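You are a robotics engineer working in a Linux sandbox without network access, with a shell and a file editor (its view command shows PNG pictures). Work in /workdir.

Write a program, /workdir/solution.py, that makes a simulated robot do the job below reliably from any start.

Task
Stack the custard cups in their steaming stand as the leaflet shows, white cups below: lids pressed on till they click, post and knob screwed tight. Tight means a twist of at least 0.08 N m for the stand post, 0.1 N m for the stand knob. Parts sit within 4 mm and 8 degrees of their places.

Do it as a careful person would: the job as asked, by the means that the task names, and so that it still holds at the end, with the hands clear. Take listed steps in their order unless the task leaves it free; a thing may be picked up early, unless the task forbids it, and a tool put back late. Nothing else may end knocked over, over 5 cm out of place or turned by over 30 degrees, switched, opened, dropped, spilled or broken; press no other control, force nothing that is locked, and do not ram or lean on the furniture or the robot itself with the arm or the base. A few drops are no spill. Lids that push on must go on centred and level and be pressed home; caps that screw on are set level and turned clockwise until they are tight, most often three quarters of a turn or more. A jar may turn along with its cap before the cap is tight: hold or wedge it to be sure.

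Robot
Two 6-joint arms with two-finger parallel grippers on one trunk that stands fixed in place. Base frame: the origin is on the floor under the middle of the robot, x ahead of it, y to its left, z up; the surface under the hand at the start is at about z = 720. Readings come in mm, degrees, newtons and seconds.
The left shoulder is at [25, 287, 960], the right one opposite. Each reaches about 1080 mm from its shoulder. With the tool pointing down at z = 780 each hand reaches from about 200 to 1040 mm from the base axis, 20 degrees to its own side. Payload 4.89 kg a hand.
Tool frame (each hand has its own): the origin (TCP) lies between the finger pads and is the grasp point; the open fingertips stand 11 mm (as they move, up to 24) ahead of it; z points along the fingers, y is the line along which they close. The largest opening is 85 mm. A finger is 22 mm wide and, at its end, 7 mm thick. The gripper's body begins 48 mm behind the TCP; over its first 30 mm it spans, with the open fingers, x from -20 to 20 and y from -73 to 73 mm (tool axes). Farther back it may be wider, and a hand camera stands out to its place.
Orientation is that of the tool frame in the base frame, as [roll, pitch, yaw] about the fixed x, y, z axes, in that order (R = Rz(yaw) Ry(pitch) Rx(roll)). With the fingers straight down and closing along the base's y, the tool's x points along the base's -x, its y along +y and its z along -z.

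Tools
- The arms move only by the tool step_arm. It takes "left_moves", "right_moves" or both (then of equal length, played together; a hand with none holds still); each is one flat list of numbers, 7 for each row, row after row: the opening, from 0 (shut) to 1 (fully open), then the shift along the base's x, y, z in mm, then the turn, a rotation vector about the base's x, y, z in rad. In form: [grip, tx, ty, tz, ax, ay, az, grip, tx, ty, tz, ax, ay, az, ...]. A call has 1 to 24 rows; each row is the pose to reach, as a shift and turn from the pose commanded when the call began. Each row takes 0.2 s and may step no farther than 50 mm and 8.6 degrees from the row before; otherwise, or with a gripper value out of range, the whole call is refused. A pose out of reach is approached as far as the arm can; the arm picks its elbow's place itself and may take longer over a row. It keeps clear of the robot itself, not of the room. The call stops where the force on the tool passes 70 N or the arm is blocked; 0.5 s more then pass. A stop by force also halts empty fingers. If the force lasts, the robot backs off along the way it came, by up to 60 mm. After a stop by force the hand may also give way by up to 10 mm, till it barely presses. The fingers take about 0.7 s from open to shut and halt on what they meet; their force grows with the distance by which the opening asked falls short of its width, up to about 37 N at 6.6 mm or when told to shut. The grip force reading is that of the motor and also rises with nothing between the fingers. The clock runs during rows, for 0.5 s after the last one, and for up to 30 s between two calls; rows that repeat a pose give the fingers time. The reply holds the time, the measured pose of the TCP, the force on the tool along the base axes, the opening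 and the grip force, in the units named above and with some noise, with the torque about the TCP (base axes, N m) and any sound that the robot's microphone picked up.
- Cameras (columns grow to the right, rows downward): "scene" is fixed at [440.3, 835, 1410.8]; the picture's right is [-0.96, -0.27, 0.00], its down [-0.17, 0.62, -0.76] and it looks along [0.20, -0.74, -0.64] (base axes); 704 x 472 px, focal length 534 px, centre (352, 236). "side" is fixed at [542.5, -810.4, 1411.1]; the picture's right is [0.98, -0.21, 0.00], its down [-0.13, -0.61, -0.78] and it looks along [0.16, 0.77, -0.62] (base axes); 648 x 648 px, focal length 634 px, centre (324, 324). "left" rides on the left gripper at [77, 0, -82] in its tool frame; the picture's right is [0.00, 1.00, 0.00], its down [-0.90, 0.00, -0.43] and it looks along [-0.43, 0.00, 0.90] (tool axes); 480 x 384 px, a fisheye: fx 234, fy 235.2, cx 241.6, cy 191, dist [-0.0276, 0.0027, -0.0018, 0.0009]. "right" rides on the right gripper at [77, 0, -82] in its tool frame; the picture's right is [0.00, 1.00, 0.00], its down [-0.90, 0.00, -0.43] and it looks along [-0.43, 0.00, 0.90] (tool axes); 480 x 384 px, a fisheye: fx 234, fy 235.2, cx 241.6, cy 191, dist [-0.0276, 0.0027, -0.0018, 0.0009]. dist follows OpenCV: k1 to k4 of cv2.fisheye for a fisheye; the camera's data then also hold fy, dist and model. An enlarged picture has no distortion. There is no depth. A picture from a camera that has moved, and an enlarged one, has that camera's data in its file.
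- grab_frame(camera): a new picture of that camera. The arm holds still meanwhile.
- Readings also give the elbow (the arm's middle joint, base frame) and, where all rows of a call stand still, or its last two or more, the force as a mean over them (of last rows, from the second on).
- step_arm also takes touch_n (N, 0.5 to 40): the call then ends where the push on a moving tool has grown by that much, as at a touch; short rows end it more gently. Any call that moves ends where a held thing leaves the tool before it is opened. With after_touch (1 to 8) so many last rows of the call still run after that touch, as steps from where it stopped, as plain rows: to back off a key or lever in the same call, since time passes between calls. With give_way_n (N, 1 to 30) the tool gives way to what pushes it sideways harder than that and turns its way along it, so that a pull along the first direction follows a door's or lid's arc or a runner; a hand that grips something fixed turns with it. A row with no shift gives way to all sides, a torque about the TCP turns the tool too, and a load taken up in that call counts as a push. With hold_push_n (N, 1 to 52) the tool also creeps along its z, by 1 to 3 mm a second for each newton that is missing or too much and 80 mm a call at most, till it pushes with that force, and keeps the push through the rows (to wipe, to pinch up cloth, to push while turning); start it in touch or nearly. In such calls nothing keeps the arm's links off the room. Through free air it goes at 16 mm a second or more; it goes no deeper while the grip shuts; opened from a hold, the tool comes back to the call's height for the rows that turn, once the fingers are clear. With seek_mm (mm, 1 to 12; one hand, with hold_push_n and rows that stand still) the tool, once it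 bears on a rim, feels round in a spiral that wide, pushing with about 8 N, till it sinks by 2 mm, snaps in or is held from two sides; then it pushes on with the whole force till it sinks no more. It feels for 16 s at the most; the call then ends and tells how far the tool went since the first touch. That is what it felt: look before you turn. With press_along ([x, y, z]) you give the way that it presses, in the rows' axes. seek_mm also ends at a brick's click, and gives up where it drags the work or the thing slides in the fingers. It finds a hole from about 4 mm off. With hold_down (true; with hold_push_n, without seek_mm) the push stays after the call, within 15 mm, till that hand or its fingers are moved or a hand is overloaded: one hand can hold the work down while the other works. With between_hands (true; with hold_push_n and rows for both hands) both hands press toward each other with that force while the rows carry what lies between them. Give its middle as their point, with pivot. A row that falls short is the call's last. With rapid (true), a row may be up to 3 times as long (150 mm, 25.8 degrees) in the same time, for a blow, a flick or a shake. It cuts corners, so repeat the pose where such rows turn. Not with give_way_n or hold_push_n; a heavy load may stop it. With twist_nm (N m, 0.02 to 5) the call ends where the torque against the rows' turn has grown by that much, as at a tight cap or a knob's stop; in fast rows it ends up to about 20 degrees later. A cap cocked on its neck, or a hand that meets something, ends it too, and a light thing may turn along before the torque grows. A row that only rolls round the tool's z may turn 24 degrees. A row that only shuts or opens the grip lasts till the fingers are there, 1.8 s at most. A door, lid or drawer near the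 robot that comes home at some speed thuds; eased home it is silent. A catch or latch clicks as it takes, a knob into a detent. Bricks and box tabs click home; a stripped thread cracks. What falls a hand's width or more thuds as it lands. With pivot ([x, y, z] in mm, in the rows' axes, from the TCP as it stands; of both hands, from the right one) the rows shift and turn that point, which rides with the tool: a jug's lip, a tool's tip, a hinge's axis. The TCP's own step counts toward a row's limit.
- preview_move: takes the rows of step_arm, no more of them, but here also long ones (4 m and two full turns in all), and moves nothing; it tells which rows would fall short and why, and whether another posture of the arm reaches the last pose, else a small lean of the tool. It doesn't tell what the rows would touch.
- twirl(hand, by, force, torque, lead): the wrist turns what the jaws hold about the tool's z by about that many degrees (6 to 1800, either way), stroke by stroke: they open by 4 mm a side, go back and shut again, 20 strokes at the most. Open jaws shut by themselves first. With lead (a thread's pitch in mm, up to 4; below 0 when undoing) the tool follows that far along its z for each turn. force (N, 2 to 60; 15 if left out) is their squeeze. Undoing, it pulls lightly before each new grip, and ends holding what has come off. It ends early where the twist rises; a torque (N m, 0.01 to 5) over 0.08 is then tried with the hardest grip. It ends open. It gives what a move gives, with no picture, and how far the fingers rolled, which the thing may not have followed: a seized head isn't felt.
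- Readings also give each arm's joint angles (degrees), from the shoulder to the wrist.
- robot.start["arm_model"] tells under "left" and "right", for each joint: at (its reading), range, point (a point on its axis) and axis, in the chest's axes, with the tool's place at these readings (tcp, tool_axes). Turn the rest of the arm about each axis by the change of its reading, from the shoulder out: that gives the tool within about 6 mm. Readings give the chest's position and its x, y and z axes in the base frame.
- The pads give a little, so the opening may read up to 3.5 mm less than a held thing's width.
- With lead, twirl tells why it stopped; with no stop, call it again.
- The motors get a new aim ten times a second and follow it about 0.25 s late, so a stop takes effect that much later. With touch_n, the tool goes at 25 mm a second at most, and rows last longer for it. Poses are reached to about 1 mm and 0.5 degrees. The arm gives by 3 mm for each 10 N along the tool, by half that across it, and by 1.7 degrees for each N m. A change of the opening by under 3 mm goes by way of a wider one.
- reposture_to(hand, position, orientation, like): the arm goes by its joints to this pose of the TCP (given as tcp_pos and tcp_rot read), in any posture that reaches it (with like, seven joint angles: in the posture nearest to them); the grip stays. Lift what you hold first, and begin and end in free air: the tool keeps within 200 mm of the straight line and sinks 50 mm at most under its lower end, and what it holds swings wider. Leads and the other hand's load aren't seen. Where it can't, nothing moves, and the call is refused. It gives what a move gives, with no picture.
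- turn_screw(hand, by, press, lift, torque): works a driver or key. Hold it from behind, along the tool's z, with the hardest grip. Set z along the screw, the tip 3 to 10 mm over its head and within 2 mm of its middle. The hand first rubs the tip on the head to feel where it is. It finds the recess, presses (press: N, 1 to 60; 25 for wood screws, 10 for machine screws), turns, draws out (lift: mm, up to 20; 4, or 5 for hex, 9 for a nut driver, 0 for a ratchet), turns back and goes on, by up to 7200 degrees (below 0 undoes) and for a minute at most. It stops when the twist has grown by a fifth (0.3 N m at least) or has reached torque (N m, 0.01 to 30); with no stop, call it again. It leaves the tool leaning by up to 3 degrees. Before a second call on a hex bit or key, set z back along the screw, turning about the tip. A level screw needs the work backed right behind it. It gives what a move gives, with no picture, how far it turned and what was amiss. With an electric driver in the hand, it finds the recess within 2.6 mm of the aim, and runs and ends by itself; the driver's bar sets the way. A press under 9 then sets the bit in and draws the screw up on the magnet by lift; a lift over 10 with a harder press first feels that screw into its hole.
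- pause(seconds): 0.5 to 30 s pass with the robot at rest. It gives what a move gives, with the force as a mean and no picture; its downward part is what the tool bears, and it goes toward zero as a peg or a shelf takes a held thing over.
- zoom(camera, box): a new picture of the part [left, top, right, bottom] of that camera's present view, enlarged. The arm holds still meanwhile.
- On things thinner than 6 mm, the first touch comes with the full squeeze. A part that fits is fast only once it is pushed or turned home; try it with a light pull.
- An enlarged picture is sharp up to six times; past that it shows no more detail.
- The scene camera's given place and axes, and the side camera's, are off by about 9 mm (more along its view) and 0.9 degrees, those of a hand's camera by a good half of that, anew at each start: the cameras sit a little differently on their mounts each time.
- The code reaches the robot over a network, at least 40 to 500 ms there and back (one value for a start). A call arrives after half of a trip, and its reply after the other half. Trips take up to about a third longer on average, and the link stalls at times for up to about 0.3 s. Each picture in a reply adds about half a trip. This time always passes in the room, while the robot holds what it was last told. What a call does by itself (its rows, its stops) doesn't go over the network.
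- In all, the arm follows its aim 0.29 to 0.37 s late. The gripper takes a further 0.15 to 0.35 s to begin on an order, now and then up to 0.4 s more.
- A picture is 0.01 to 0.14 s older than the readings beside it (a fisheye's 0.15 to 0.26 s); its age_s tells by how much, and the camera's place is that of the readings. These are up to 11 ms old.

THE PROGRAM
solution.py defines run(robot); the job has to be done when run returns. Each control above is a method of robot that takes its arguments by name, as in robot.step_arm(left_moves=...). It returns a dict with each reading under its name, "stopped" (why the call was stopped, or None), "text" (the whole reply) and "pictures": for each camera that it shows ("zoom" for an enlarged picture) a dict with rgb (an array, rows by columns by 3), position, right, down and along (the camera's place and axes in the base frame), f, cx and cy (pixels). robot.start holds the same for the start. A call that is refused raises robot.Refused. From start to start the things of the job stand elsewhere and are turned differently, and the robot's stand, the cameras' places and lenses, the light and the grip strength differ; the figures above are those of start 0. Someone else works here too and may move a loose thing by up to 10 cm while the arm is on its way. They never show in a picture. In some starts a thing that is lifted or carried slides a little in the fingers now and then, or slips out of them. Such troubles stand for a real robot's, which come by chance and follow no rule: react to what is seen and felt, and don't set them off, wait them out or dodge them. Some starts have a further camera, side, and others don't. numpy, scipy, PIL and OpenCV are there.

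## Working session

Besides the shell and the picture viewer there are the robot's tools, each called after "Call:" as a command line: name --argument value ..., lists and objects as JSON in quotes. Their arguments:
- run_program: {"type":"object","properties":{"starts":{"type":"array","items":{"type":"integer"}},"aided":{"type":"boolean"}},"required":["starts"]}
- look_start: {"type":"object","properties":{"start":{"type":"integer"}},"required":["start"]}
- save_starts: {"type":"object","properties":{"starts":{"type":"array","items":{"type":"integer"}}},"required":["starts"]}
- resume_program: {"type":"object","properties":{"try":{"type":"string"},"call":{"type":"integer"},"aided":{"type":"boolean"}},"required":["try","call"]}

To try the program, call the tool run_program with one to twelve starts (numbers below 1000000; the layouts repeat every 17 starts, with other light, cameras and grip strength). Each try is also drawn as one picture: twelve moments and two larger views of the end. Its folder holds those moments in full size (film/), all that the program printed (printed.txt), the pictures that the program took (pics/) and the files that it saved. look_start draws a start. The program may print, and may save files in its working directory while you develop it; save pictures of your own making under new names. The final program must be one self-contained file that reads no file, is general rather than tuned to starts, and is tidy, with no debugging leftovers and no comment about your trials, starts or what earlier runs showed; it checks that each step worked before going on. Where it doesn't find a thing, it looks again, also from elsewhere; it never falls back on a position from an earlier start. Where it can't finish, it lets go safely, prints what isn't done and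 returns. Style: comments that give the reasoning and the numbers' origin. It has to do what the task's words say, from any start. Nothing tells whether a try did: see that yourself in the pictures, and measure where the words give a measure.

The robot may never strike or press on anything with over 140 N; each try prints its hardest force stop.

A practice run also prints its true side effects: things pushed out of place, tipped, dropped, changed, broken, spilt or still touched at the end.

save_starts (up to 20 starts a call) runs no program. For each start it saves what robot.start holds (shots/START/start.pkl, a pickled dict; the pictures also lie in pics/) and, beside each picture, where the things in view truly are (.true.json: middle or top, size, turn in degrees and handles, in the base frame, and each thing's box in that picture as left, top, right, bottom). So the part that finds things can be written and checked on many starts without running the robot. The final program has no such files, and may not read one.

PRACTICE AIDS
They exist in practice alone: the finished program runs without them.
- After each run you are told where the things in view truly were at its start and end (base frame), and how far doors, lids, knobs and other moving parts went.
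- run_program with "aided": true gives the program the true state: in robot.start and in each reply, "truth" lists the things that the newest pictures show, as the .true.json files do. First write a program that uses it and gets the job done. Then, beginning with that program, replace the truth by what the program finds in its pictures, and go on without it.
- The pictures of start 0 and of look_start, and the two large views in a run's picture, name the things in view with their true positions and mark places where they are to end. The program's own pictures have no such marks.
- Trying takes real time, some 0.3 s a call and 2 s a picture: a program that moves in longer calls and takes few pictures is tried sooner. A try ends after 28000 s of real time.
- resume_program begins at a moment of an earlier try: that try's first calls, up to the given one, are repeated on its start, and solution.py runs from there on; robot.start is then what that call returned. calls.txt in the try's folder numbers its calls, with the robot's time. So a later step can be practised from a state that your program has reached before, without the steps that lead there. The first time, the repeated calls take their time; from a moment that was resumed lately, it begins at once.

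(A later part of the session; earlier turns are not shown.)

```bash
cd /workdir && cat src/a_base.py src/b_arm.py
```

```text
"""Stack six custard cups in their steaming stand, in the order of the leaflet.

Every part is round, so each is described by a few circles and walls, and is
located by laying that outline over the edges in the hand cameras' pictures.
A part is looked at before it is taken and again in the fingers before it is
set down; each step is then checked by touch, sound or a further picture.

Lengths are in mm, angles in degrees, forces in N and torques in N m.  Poses
are 4 x 4 matrices in the base frame unless they say otherwise.
"""
import math
from contextlib import suppress
from dataclasses import dataclass
from functools import cached_property
from itertools import islice, product

import cv2
import numpy as np
from scipy.ndimage import gaussian_filter1d, maximum_filter, maximum_filter1d, minimum_filter
from scipy.optimize import least_squares
from scipy.signal import fftconvolve
from scipy.spatial.transform import Rotation

TABLE = 720.0       # height of the table, as the task gives it
BOARD = TABLE + 8   # top of the wooden board on which most parts are laid out


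class Setback(Exception):
    """A step went wrong in a way that a fresh look and a new attempt may cure."""


# ------------------------------------------------------------------ geometry

X, Y, Z = np.eye(3)
DOWN = np.diag([-1.0, 1.0, -1.0])   # fingers down, camera on the robot's side


def turn(axis, degrees):
    return Rotation.from_rotvec(np.multiply.outer(np.radians(degrees), axis)).as_matrix()


def pose(position=(0, 0, 0), rotation=np.eye(3)):
    result = np.zeros(np.shape(rotation)[:-2] + (4, 4))
    result[..., :3, :3], result[..., :3, 3], result[..., 3, 3] = rotation, position, 1
    return result


def shifted(frame, shift):
    result = frame.copy()
    result[..., :3, 3] += shift
    return result


def apply(frame, points):
    return points @ np.swapaxes(frame[..., :3, :3], -1, -2) + frame[..., None, :3, 3]


inverse = np.linalg.inv


def unit(vectors):
    return vectors / np.maximum(np.linalg.norm(vectors, axis=-1, keepdims=True), 1e-9)


def wrap(degrees, period=360):
    return (degrees + period / 2) % period - period / 2


def bearing(vector):
    return np.degrees(np.arctan2(vector[..., 1], vector[..., 0]))


def tilt(frame):
    return math.degrees(math.acos(np.clip(frame[2, 2], -1, 1)))


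def apart(a, b):
    """Level distance between the origins of two poses."""
    return math.dist(a[:2, 3], b[:2, 3])


def circle(radius, count):
    angles = np.linspace(0, 2 * np.pi, count, endpoint=False)
    return radius * np.c_[np.cos(angles), np.sin(angles), np.zeros(count)]


# --------------------------------------------------------------------- parts

@dataclass
class Grasp:
    """A way to hold a part."""
    width: float    # of the part between the pads
    height: float   # of that place on the part
    bite: float     # how far the fingertips reach past it
    lean: float     # angle between the tool and the part's axis


def grasps(width, height, bite, leans):
    """Grasps of one place, leaning toward and away from the camera's side."""
    return [Grasp(width, height, bite, lean)
            for lean in sorted({*leans, *(-lean for lean in leans)}, key=abs)]


@dataclass
class Shape:
    """A part in its own frame: the origin under its middle, z up its axis.

    The sizes are measured on the parts, from calibrated close-ups.
    """
    solids: list        # cones (x, y, z0, r0, z1, r1) that fill and hide space
    rims: list          # circles (x, y, z, r) that show as edges
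    grasps: list        # the usual one first; those that lean over 60 degrees turn it over
    walls: tuple = ()   # cones whose sides show as edges
    backs: tuple = ()   # rounded rims (x, y, z, r, rounding), sharp only in silhouette
    flutes: float = 0   # share by which eight flutes make its widest radius swing

    @property
    def height(self):
        return max(solid[4] for solid in self.solids)

    @property
    def radius(self):
        return max(solid[5] for solid in self.solids)

    @cached_property
    def hull(self):
        """Points round its solids and all over their undersides, too close for the post to pass."""
        rings = []
        for x, y, z0, r0, z1, r1 in self.solids:
            rings += [*np.linspace((x, y, z0, r0), (x, y, z1, r1), 3),
                      *((x, y, z0, r) for r in np.arange(r0 - 14, 0, -14))]
        return np.vstack([circle(r, 8 + int(r / 2)) + (x, y, z) for x, y, z, r in rings])

    def spokes(self, radius, count):
        """Points round one of its circles, as shares of that circle's radius."""
        spokes = circle(1, count)
        if radius >= self.radius:
            spokes *= 1 + self.flutes * np.cos(8 * np.radians(bearing(spokes)))[:, None]
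        return spokes


PLATE = 4.0                 # thickness of a tier's plate
SEATS = circle(53.0, 3)     # middles of a tier's three rings
ROD, SPIGOT = (0, 0, 0, 8, 128, 8), (0, 0, 129, 3, 143, 3)
TUBE = (0, 0, PLATE, 13, 56, 13)
BOWL = (0, 0, 0, 23, 41, 26.2)
NECK = (0, 0, 0, 12, 18, 12)

SHAPES = {
    "foot": Shape(solids=[(0, 0, 10, 88, 14, 88), (0, 0, 14, 3, 28, 3)],
                  rims=[(0, 0, 14, 88)], walls=((0, 0, 17, 3, 28, 3),),
                  grasps=grasps(6, 24, 5, (0, 10, 20))),
    "post": Shape(solids=[ROD, SPIGOT], walls=(ROD, SPIGOT),
                  rims=[(0, 0, 0, 8), (0, 0, 128.2, 7.9), (0, 0, 143, 1.9)],
                  grasps=grasps(16, 96, 14, (0, 10, 20, 30, 40, 50))
                  + grasps(16, 85, 6, (65, 80, 110, 130))),
    "tier": Shape(solids=[(0, 0, 0, 85, 3.5, 85), TUBE], walls=(TUBE,),
                  rims=[(0, 0, 3.5, 85), (0, 0, 56, 12.9), (0, 0, 56, 8.7)]
                  + [(x, y, 11.6, r) for x, y, _ in SEATS for r in (24.6, 27.5)],
                  grasps=grasps(26, 44, 11, (0, 15, 30, 35, 40))),
    "cup": Shape(solids=[BOWL], walls=(BOWL,),
                 rims=[(0, 0, 0, 23), (0, 0, 41.5, 26.2), (0, 0, 42, 23.6)],
                 grasps=grasps(52, 35, 11, (0, 5, 10, 20, 30, 45)) + grasps(50, 21, 8, (90, 135))),
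    "lid": Shape(solids=[(0, 0, 0, 30, 10.4, 30)],
                 rims=[(0, 0, 0, 30)], backs=((0, 0, 11.3, 29.6, 0),),
                 grasps=grasps(60, 6, 4, (0, 5, 10, 15, 20))),
    "cover": Shape(solids=[(0, 0, 0, 82.5, 2.7, 82.5), (0, 0, 3, 14.9, 18, 14.9)],
                   rims=[(0, 0, 3.2, 78), (0, 0, 5.2, 81), (0, 0, 2.7, 83),
                         (0, 0, 18, 14.9), (0, 0, 18, 8.7)],
                   grasps=grasps(30, 12, 6, (0, 10, 20, 30))),
    "knob": Shape(solids=[NECK, (0, 0, 18, 17.5, 28.8, 17.5)], flutes=0.025,
                  rims=[(0, 0, 0, 12), (0, 0, 18, 17.95)], backs=((0, 0, 29.8, 17.95, 2.4),),
                  walls=(NECK, (0, 0, 18, 17.95, 27.4, 17.95)),
                  grasps=grasps(36, 24, 8, (0, 10, 20, 30, 45, 60, 90, 110, 135))),
}


@dataclass(eq=False)
class Part:
    kind: str
    pose: np.ndarray
    finish: str = ""
    quality: float = 0.0    # how well its outline matched the last pictures

    @property
    def shape(self):
        return SHAPES[self.kind]

    @property
    def name(self):
        return f"{self.finish} {self.kind}".strip()

    @property
    def middle(self):
        return self.pose[:3, 3] + self.pose[:3, 2] * self.shape.height / 2

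    @property
    def hull(self):
        return apply(self.pose, self.shape.hull)

    @property
    def bottom(self):
        return self.hull[:, 2].min()

    def columns(self):
        """Upright cylinders (x, y, radius, top) that cover it and all below it."""
        solids = self.shape.solids
        if self.kind == "tier":
            solids = solids + [(x, y, 0, 27.5, 12.5, 27.5) for x, y, _ in SEATS]
        slope = math.hypot(*self.pose[:2, 2])
        result = []
        for x, y, z0, r0, z1, r1 in solids:
            count = 1 + int((z1 - z0) * slope / 5)
            for share in np.linspace(1, 0, count):
                radius = r0 + (r1 - r0) * share
                p = self.pose @ (x, y, z0 + (z1 - z0) * share, 1)
                result.append((p[0], p[1], radius, p[2] + radius * slope))
        return result


# ---------------------------------------------------------------------- arms

WIDEST = 85.0
REACH_MARGIN = 8     # the arm model is good to about 6 mm
LONGEST_ROW = 48     # step_arm allows 50 mm
ROLL_LIMIT = 165     # the last joint ends at 175 degrees either way
# Where the hand camera is meant to sit in the tool frame; its axes are the columns.
MOUNT = pose((77, 0, -82), np.array([[0, 1, 0], [-0.9023, 0, -0.4311], [-0.4311, 0, 0.9023]]).T)


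def tip_depth(opening):
    """How far the fingertips stand ahead of the TCP: they swing on 57 mm links."""
    return 24.2 - 57 + math.sqrt(57 ** 2 - (opening / 2 - 5.5) ** 2)


def pointing(position, yaw=0, lean=0):
    """A tool pose with the fingers down, leaning away from the camera's side."""
    return pose(position, turn(Z, yaw) @ turn(Y, -lean) @ DOWN)


def hand_boxes(opening):
    """The hand as boxes (low corner, high corner) in the tool frame, measured on it."""
    half, tip = opening / 2, tip_depth(opening)
    finger = [((-11, half, tip - 6), (11, half + 7.5, tip)),
              ((-11, half, tip - 38), (11, half + 13, tip - 6)),
              ((-17, half + 1, tip - 56), (17, half + 32, tip - 38)),
              ((-19, half / 2 + 6, -92), (19, 63 + opening / 7, tip - 56))]
    mirrored = [((a[0], -b[1], a[2]), (b[0], -a[1], b[2])) for a, b in finger]
    return np.array(finger + mirrored + [
        ((-19, -42, -98), (19, 42, -48)),       # palm
        ((-38, -22, -200), (38, 22, -98)),      # round body, as two crossed boxes
        ((-22, -38, -200), (22, 38, -98)),
        ((-55, -17, -118), (-31, 17, -82)),     # box opposite the camera
        ((38, -6, -125), (64, 6, -100)),        # camera bracket
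        ((64, -14, -113), (98, 14, -80))])      # camera


def hand_points(opening):
    """Points on the hand's boxes, close enough that the post cannot pass between."""
    clouds = []
    for low, high in hand_boxes(opening):
        axes = [np.linspace(a, b, 2 + int((b - a) / step))
                for a, b, step in zip(low, high, (11, 11, 22))]
        grid = np.stack(np.meshgrid(*axes), -1).reshape(-1, 3)
        clouds.append(grid[((grid == low) | (grid == high)).any(1)])
    return np.vstack(clouds)


class Arm:
    """One arm with its hand, its camera and what it holds."""

    def __init__(self, robot, side):
        self.robot, self.side = robot, side
        self.lens = robot.start["pictures"][side]
        self.mount, self.calibrated = MOUNT, False
        self.load = None        # the part in the fingers
        self.grasp = None       # how that is held
        self.hold = None        # its pose in the tool frame
        self.source = None      # the tool pose at which it was taken
        self.clicked = False    # whether a lid was heard to snap on since this was last reset
        self.read(robot.start)
        self.grip = min(self.opening, WIDEST)

        model = robot.start["arm_model"][side]
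        points = np.array(model["point"]) + robot.start["chest position"]
        across = np.array(model["axis"][1])

        def link(a, b):
            return np.linalg.norm(np.cross(b - a, across))

        self.base = points[0]
        self.home = np.array([500, math.copysign(560, self.base[1]), 1080])     # out of the way
        self.length = link(points[1], points[3]) + link(points[3], points[4])
        self.offset = (points[5] - points[0]) @ across
        self.wrist = abs((points[6] - points[5]) @ model["axis"][5])
        self.hand = abs((np.subtract(model["tcp"], model["point"][5])) @ model["axis"][6])

    def read(self, reply):
        angles = Rotation.from_euler("xyz", reply[f"{self.side}_tcp_rot"], degrees=True)
        self.pose = self.aim = pose(reply[f"{self.side}_tcp_pos"], angles.as_matrix())
        self.opening = reply[f"{self.side}_opening"]
        self.force = np.array(reply.get(f"{self.side}_mean force", reply[f"{self.side}_ft_force"]))
        self.clicked |= "snap" in str(reply.get("heard"))
        if self.load:
            self.load.pose = self.pose @ self.hold
            # The pads give by up to 3.5 mm; fingers that are closer still hold nothing.
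            if self.opening < self.grasp.width - 5.5 or "left the tool" in str(reply["stopped"]):
                lost, self.load = self.load, None
                raise Setback(f"the {lost.name} slipped out of the fingers")
        return reply["stopped"]

    def cloud(self):
        """Points on the hand and its load, in the tool frame."""
        load = [apply(self.hold, self.load.shape.hull)] if self.load else []
        return np.vstack([hand_points(self.grip), *load])

    def posture(self, poses):
        """For tool poses: spare reach, the last joint's angle, the wrist joints' places."""
        z = poses[..., :3, 2]
        centre = poses[..., :3, 3] - self.hand * z
        out = centre - self.base
        distance = np.maximum(np.hypot(out[..., 0], out[..., 1]), abs(self.offset) + 1)
        azimuth = np.arctan2(out[..., 1], out[..., 0]) - np.arcsin(self.offset / distance)
        across = np.stack([-np.sin(azimuth), np.cos(azimuth), 0 * azimuth], -1)
        forward = unit(np.cross(z, across))
        inner = centre - self.wrist * forward
        outer = inner - self.offset * across
        spare = self.length - np.linalg.norm(outer - self.base, axis=-1)
        # Stay well off the wrist's singularity, off the arm's own base, where the elbow
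        # folds up, and off the other arm, which is this one's mirror image when at home.
        other = np.minimum(*(np.linalg.norm((centre - spot * (1, -1, 1))[..., :2], axis=-1)
                             for spot in (self.base, self.home)))
        sound = ((abs((z * across).sum(-1)) < 0.85) & (distance > 285)
                 & (spare < self.length - 160) & (other > 300))
        roll = np.degrees(np.arctan2(-(poses[..., :3, 1] * forward).sum(-1),
                                     -(poses[..., :3, 0] * forward).sum(-1)))
        return np.where(sound, spare, -1000), roll, np.stack([centre, inner, outer], -2)

    def reaches(self, poses, margin=REACH_MARGIN):
        spare, roll, _ = self.posture(poses)
        return (spare > margin) & (abs(roll) < ROLL_LIMIT)

    def drawn_in(self, goal, margin=REACH_MARGIN):
        """The pose, shifted toward or from the arm's base as little as it takes to reach it."""
        inward = unit((self.base - goal[:3, 3]) * (1, 1, 0))
        steps = np.outer(np.arange(0, 400, 4), (1, -1)).reshape(-1, 1)
        poses = pose(goal[:3, 3] + steps * inward, np.tile(goal[:3, :3], (len(steps), 1, 1)))
        return poses[np.argmax(self.posture(poses)[0] > margin)]

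    def between(self, start, goal, shares):
        """Poses on the way; the hand swivels the way round that its last joint allows."""
        swivel = wrap(bearing(goal[:3, 1]) - bearing(start[:3, 1]))
        roll = self.posture(goal)[1] - self.posture(start)[1]
        swivel += 360 * round((roll - swivel) / 360)
        rest = Rotation.from_matrix(turn(Z, -swivel) @ goal[:3, :3] @ start[:3, :3].T).as_rotvec()
        leaning = Rotation.from_rotvec(np.outer(shares, rest)).as_matrix()
        return pose(start[:3, 3] + np.outer(shares, goal[:3, 3] - start[:3, 3]),
                    turn(Z, swivel * shares) @ leaning @ start[:3, :3])

    def rows(self, start, goal, stride):
        """One pose for each row of step_arm, eased in and out."""
        trial = self.between(start, goal, np.linspace(0, 1, 9))[:, :3, :3]
        turns = Rotation.from_matrix(trial[1:] @ trial[:-1].transpose(0, 2, 1))
        angle = 8 * math.degrees(turns.magnitude().max())
        # A row may turn by 8.6 degrees.
        count = math.ceil(max(math.dist(start[:3, 3], goal[:3, 3]) / stride, angle / 8, 1))
        shares = np.arange(1, count + 1) / count
        if count > 1:
            shares = np.r_[0.35 / count, shares[:-1], 1 - 0.3 / count, 1]
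        return list(self.between(start, goal, shares))

    def move(self, *waypoints, opening=None, stride=LONGEST_ROW + 1, rest=1, **options):
        """Go through the waypoints; tells why the move was stopped, if it was."""
        if opening is not None:
            self.grip = np.clip(opening, 0, WIDEST)
        way = [self.aim, *(waypoints or [self.aim])]
        rows = [row for start, goal in zip(way, way[1:]) for row in self.rows(start, goal, stride)]
        rows += rows[-1:] * rest
        # 21 rows of 8 degrees keep a call's rotation vectors under half a turn.
        for batch in np.array_split(np.array(rows), math.ceil(len(rows) / 21)):
            turns = Rotation.from_matrix(batch[:, :3, :3] @ self.aim[:3, :3].T).as_rotvec()
            table = np.c_[np.full(len(batch), self.grip / WIDEST),
                          batch[:, :3, 3] - self.aim[:3, 3], turns]
            stopped = self.read(self.robot.step_arm(
                **{f"{self.side}_moves": table.ravel().tolist()}, **options))
            if stopped:
                return stopped
            # Rows count from the commanded pose, which is not reported.  The joints stick
            # and slip by about 1 mm round it, and a press leaves it up to 30 mm lower.
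            miss = (self.pose - batch[-1])[:3, 3]
            if "hold_push_n" not in options:
                if np.linalg.norm(miss * (1, 1, 0.2)) > 8:
                    return "it fell short of its goal"
                if np.linalg.norm(miss) < 3:
                    self.aim = shifted(self.pose, -0.7 * miss)
        return None

    def go(self, *waypoints, **options):
        """A move that nothing should stop."""
        stopped = self.move(*waypoints, **options)
        if stopped:
            raise Setback(f"the {self.side} arm was stopped: {stopped}")

    def picture(self, box):
        reply = self.robot.zoom(camera=self.side, box=[int(edge) for edge in box])
        return View(reply["pictures"]["zoom"], self)

    def look(self, parts, margin):
        """An enlarged picture of the hand camera that takes in the parts and a margin."""
        points = np.vstack([part.hull for part in parts])
        points = (points[:, None] + circle(margin, 4)).reshape(-1, 3)
        pixels = project(self.lens, apply(inverse(self.pose @ self.mount), points))
        size = np.array(self.lens["rgb"].shape[1::-1])
        # A box under a sixth of the picture's width would show no more detail.
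        least = size[0] / 6
        low, high = pixels.min(0).clip(0, size), pixels.max(0).clip(0, size)
        middle = ((low + high) / 2).clip(least / 2, size - least / 2)
        return self.picture([*np.minimum(low, middle - least / 2),
                             *np.maximum(high, middle + least / 2)])
```

```bash
cd /workdir && cat src/c_view.py src/d_fit.py
```

```text
# ------------------------------------------------------------------ pictures

def project(lens, points):
    """Pixels of points given in the camera's frame."""
    x, y, z = np.moveaxis(points, -1, 0)
    if lens.get("model") == "fisheye":
        radius = np.maximum(np.hypot(x, y), 1e-9)
        angle = np.arctan2(radius, z)
        scale = angle * np.polyval([*lens["dist"][::-1], 1], angle ** 2) / radius
    else:
        scale = 1 / np.maximum(z, 1e-3)
    return np.stack([lens["cx"] + lens["f"] * x * scale,
                     lens["cy"] + lens.get("fy", lens["f"]) * y * scale], -1)


def sample(image, pixels, beyond=cv2.BORDER_REPLICATE):
    pixels = np.clip(pixels, -10, 5000).astype(np.float32)
    return cv2.remap(image, pixels, None, cv2.INTER_LINEAR, borderMode=beyond)


class View:
    """A picture with the pose it was taken from."""

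    def __init__(self, picture, arm=None):
        self.lens, self.arm = picture, arm
        if arm:
            self.tool, self.opening = arm.pose, arm.opening

    @cached_property
    def rgb(self):
        return self.lens["rgb"].astype(np.float32) / 255

    @cached_property
    def lab(self):
        """Colour counts for more than lightness here, in which shadows and gleams differ."""
        return cv2.cvtColor(self.rgb, cv2.COLOR_RGB2Lab) * np.float32([1, 1.5, 1.5])

    @cached_property
    def edges(self):
        """Cosine and sine of twice each edge's normal, with a strength of up to 1.

        They are blurred by about a third of a degree, which forgives a rough guess.
        """
        size = self.lens["f"] / 300
        image = self.blurred(max(0.7, 0.6 * size))
        across, down = (cv2.Sobel(image, -1, *order, scale=size / 8) for order in ((1, 0), (0, 1)))
        doubled = np.dstack([(across ** 2 - down ** 2).sum(2), 2 * (across * down).sum(2)])
        doubled /= np.linalg.norm(doubled, axis=2, keepdims=True) + 6
        return cv2.GaussianBlur(doubled, (0, 0), 1.3 * size)

    @property
    def pose(self):
        if self.arm:
            return self.tool @ self.arm.mount
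        axes = [self.lens[name] for name in ("right", "down", "along")]
        return pose(self.lens["position"], np.transpose(axes))

    def blurred(self, sigma):
        return cv2.GaussianBlur(self.lab, (0, 0), sigma)

    @property
    def eye(self):
        return self.pose[:3, 3]

    def pixels(self, points):
        camera = self.pose
        return project(self.lens, (points - camera[:3, 3]) @ camera[:3, :3])

    def normals(self, points, tangents):
        """Directions in the picture across the edges that run through these points."""
        return unit(self.pixels(points + 0.1 * tangents) - self.pixels(points))[:, ::-1] * (1, -1)

    def frames(self, part):
        return self.shows(part.middle[None])[0]

    def shows(self, points, parts=()):
        """Which points are in the picture and hidden by neither the hand nor a part."""
        pixels, size = self.pixels(points), self.lens["rgb"].shape[1::-1]
        shown = ((pixels > 2) & (pixels < np.subtract(size, 3))).all(1)
        if self.arm:
            ends = apply(inverse(self.tool), points)
            eye = self.arm.mount[:3, 3]
            for low, high in hand_boxes(self.opening)[:9]:
                with np.errstate(divide="ignore", invalid="ignore"):
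                    a, b = (low - 1 - eye) / (ends - eye), (high + 1 - eye) / (ends - eye)
                enter, leave = np.minimum(a, b).max(-1), np.maximum(a, b).min(-1)
                shown &= (enter > leave) | (enter > 1) | (leave < 0)
        return shown & self.unhidden(points, parts)

    def unhidden(self, points, parts):
        shown = np.ones(len(points), bool)
        sights = unit(points - self.eye)
        for part in parts:
            toward = part.middle - self.eye
            size = math.hypot(part.shape.radius, part.shape.height / 2)
            if (sights @ toward).max() ** 2 < toward @ toward - size ** 2:
                continue    # no line of sight comes near it
            back = inverse(part.pose)
            ends = apply(back, points)
            rays = apply(back, self.eye[None]) - ends
            rise = np.where(abs(rays[:, 2]) < 1e-6, 1e-6, rays[:, 2])
            for x, y, z0, r0, z1, r1 in part.shape.solids:
                # A ray is deepest in a cone where it passes the axis, or at an end face.
                a, b = (z0 + 0.1 - ends[:, 2]) / rise, (z1 - 0.1 - ends[:, 2]) / rise
                first, last = np.maximum(np.minimum(a, b), 0), np.minimum(np.maximum(a, b), 1)
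                offset = ends[:, :2] - (x, y)
                nearest = -(offset * rays[:, :2]).sum(1) / ((rays[:, :2] ** 2).sum(1) + 1e-9)
                for share in (first, last, np.clip(nearest, first, last)):
                    radius = r0 + (r1 - r0) * (ends[:, 2] + share * rise - z0) / (z1 - z0)
                    gap = np.linalg.norm(offset + share[:, None] * rays[:, :2], axis=1) - radius
                    shown &= (first > last) | (gap > -0.15)
        return shown

    def hsv(self, points):
        """Hue (degrees), saturation and value at each of these points."""
        return cv2.cvtColor(sample(self.rgb, self.pixels(points)[None]), cv2.COLOR_RGB2HSV)[0]


# ---------------------------------------------------------- fitting outlines

def outline(part, eye):
    """Points on the edges that the part may show from there, and the edges' directions."""
    shape, eye = part.shape, apply(inverse(part.pose), eye[None])[0]
    points, tangents = [], []
    for x, y, z, radius, *rounding in (*shape.rims, *shape.backs):
        ring = shape.spokes(radius, 14 + int(radius * (2 if shape.flutes else 1))) * radius
        ahead = unit(np.roll(ring, -1, 0) - np.roll(ring, 1, 0))
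        ring += (x, y, z)
        if rounding:    # the line of sight grazes it where it is square to its surface
            out = np.cross(ahead, Z)
            sight = unit(np.c_[((eye - ring) * out).sum(1), eye[2] - ring[:, 2]])
            grazed = sight.prod(1) < 0
            ring += rounding * (out * (abs(sight[:, 1:]) - 1) + Z * (abs(sight[:, :1]) - 1))
            ring, ahead = ring[grazed], ahead[grazed]
        points.append(ring)
        tangents.append(ahead)
    for x, y, z0, r0, z1, r1 in shape.walls:
        spokes, toward = shape.spokes(r0, 120), (x, y, 0) - eye
        radius = r0 + (r1 - r0) * (eye[2] - z0) / (z1 - z0)     # of the cone, level with the eye
        if math.hypot(*toward[:2]) > 1.05 * abs(radius):
            aside = wrap(bearing(toward + radius * spokes) - bearing(toward))
            shares = np.linspace(0.1, 0.9, 4 + int((z1 - z0) / 4))
            for spoke in spokes[[aside.argmin(), aside.argmax()]]:
                low, high = spoke * r0 + (x, y, z0), spoke * r1 + (x, y, z1)
                points.append(low + np.outer(shares, high - low))
                tangents.append(np.tile(unit(high - low), (len(shares), 1)))
    return apply(part.pose, np.vstack(points)), np.vstack(tangents) @ part.pose[:3, :3].T


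def shown_outline(parts, view, others=()):
    points, tangents = map(np.vstack, zip(*(outline(part, view.eye) for part in parts)))
    shown = view.shows(points, {*parts, *others})
    return points[shown], tangents[shown]


HALF = 40           # samples of an edge profile to either side of the outline
MATCH = 0.22        # least match of an outline that counts as a sighting
SURE = 0.32         # a match that no wrong guess reaches
THOROUGH = (1, 0.35, 0.12)      # shares of the spread that the rounds of a fit search
FINE = (1, 0.3)                 # two rounds are enough when little is unknown


def edge_profiles(view, pixels, normals, step):
    """How edge-like the picture is along each normal, sampled every `step` pixels.

    The response saturates, so that a gleam weighs no more than a faint rim, and
    its local mean is taken off, so that texture earns nothing.
    """
    blur, width = max(0.9, 0.8 * step), 1.5 * max(step, 1)
    along = pixels[:, None] + normals[:, None] * step * np.arange(-HALF - 1, HALF + 2)[:, None]
    beside = width * normals[:, None, ::-1] * (1, -1)
    image = view.blurred(blur)
    left, middle, right = (sample(image, along + side * beside) for side in (-1, 0, 1))
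    mean = (left + middle + right) / 3
    slope = (np.linalg.norm(mean[:, 2:] - mean[:, :-2], axis=2) / (2 * step)
             - np.linalg.norm(right - left, axis=2)[:, 1:-1] / (4 * width)).clip(0) * blur
    response = slope / (slope + 2)
    return response - 0.7 * gaussian_filter1d(response, 4 * blur / step, axis=1)


def fit(parts, views, spread, frame=None, others=(), scales=THOROUGH):
    """Move the parts as one body to where their outline lies best on the pictures' edges.

    `spread` bounds the shifts along and turns about the axes of `frame`.  For small
    moves each outline point slides along its normal in proportion, so thousands of
    moves can be scored by look-up; that finds the true match among the many
    near-by edges.  Returns the match: about 0.4 if true, under 0.2 by chance.
    """
    random = np.random.default_rng(0)
    frame = pose(parts[0].middle) if frame is None else frame
    spread, gone, quality = np.array(spread, float), np.zeros(6), 0.0

    def motion(change):
        rotation = Rotation.from_rotvec(np.radians(change[3:])).as_matrix()
        return frame @ pose(change[:3], rotation) @ inverse(frame)

    for scale in scales:
        slides, tables = [], []
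        for view in views:
            points, tangents = shown_outline(parts, view, others)
            if len(points) < 12:
                continue
            pixels, normals = view.pixels(points), view.normals(points, tangents)
            slide = np.stack([((view.pixels(apply(motion(change), points)) - pixels) * normals)
                              .sum(1) for change in np.diag(spread * scale / 100)]) * 100
            step = max(0.5, 1.3 * np.percentile(np.linalg.norm(slide, axis=0), 90) / HALF)
            slides.append(slide / step)
            tables.append(edge_profiles(view, pixels, normals, step))
        if not slides:
            return 0.0
        slide, table = np.hstack(slides).astype(np.float32), np.vstack(tables)
        rows = np.arange(len(table), dtype=np.float32)
        moves = random.uniform(-1, 1, (1500, 6)) * (spread > 0)
        moves[0] = 0
        for slack, noise in ((5, 0.15), (3, 0.08), (3, 0.04), (1, 0.02), (1, 0.01), (1, 0)):
            columns = moves.astype(np.float32) @ slide + HALF
            match = cv2.remap(maximum_filter1d(table, slack, axis=1), columns,
                              np.broadcast_to(rows, columns.shape), cv2.INTER_LINEAR).mean(1)
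            # A slight pull to the start holds what the pictures leave open.
            order = np.argsort(0.01 * ((gone + scale * moves) ** 2).sum(1) - match)
            best, quality = moves[order[:20]], float(match[order[0]])
            scatter = noise * random.standard_normal((300, 6)) * (spread > 0)
            moves = np.vstack([best, np.repeat(best, 15, axis=0) + scatter])
        gone += scale * best[0]
        change = motion(best[0] * spread * scale)
        frame = shifted(frame, (change @ frame - frame)[:3, 3])
        for part in parts:
            part.pose = change @ part.pose
    for part in parts:
        part.quality = quality
    return quality


def hand_eye(views, lid):
    """Correct the camera's place on the hand from views of one lid; returns the misfit.

    Seen from several sides, the lid can stay in one spot only with the true mount.
    """
    def sighted(guess, reach, lean):
        """The lid as each view by itself shows it."""
        seen = [Part("lid", guess.pose) for _ in views]
        for part, view in zip(seen, views):
            fit([part], [view], (reach, reach, reach, lean, lean, 0))
        return seen

    def mount(unknowns):
        twist = Rotation.from_rotvec(unknowns[3:6], degrees=True)
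        return MOUNT @ pose(unknowns[:3], twist.as_matrix())

    def misfits(unknowns):
        cameras = np.array([view.tool for view in views]) @ mount(unknowns)
        errors, rays = (inverse(cameras) @ (*unknowns[6:], 1))[:, :3] - sightings, unit(sightings)
        # Distance, judged by size, is five times less sure than direction.
        return errors - 0.8 * rays * (errors * rays).sum(1, keepdims=True)

    # One view can mistake the way a lid tilts on the board's edge, so what each one makes of
    # it is tried on all the others.
    guesses = [resting("lid", lid.middle, np.eye(3)), *sighted(lid, 14, 18)]
    seen = max((sighted(guess, 14, 2) for guess in guesses),
               key=lambda seen: sum(part.quality for part in seen))
    lid.pose = max(seen, key=lambda part: part.quality).pose
    # The task puts the mount within about 5 mm and 0.5 degrees; a sighting is good to 0.12 mm.
    prior = 0.12 / np.repeat((5, 0.5), 3)
    for lean in (3, 1):
        sightings = np.array([(inverse(view.pose) @ (*part.middle, 1))[:3]
                              for part, view in zip(seen, views)])
        result = least_squares(
            lambda unknowns: np.r_[misfits(unknowns).ravel(), prior * unknowns[:6]],
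            np.r_[np.zeros(6), lid.middle], loss="soft_l1", f_scale=0.3).x
        views[0].arm.mount, lid.pose = mount(result), shifted(lid.pose, result[6:] - lid.middle)
        fit([lid], views, (1, 1, 1, lean, lean, 0))
        seen = sighted(lid, 2, 0.5)
    return np.linalg.norm(misfits(result), axis=1).max() if lid.quality > MATCH else math.inf
```

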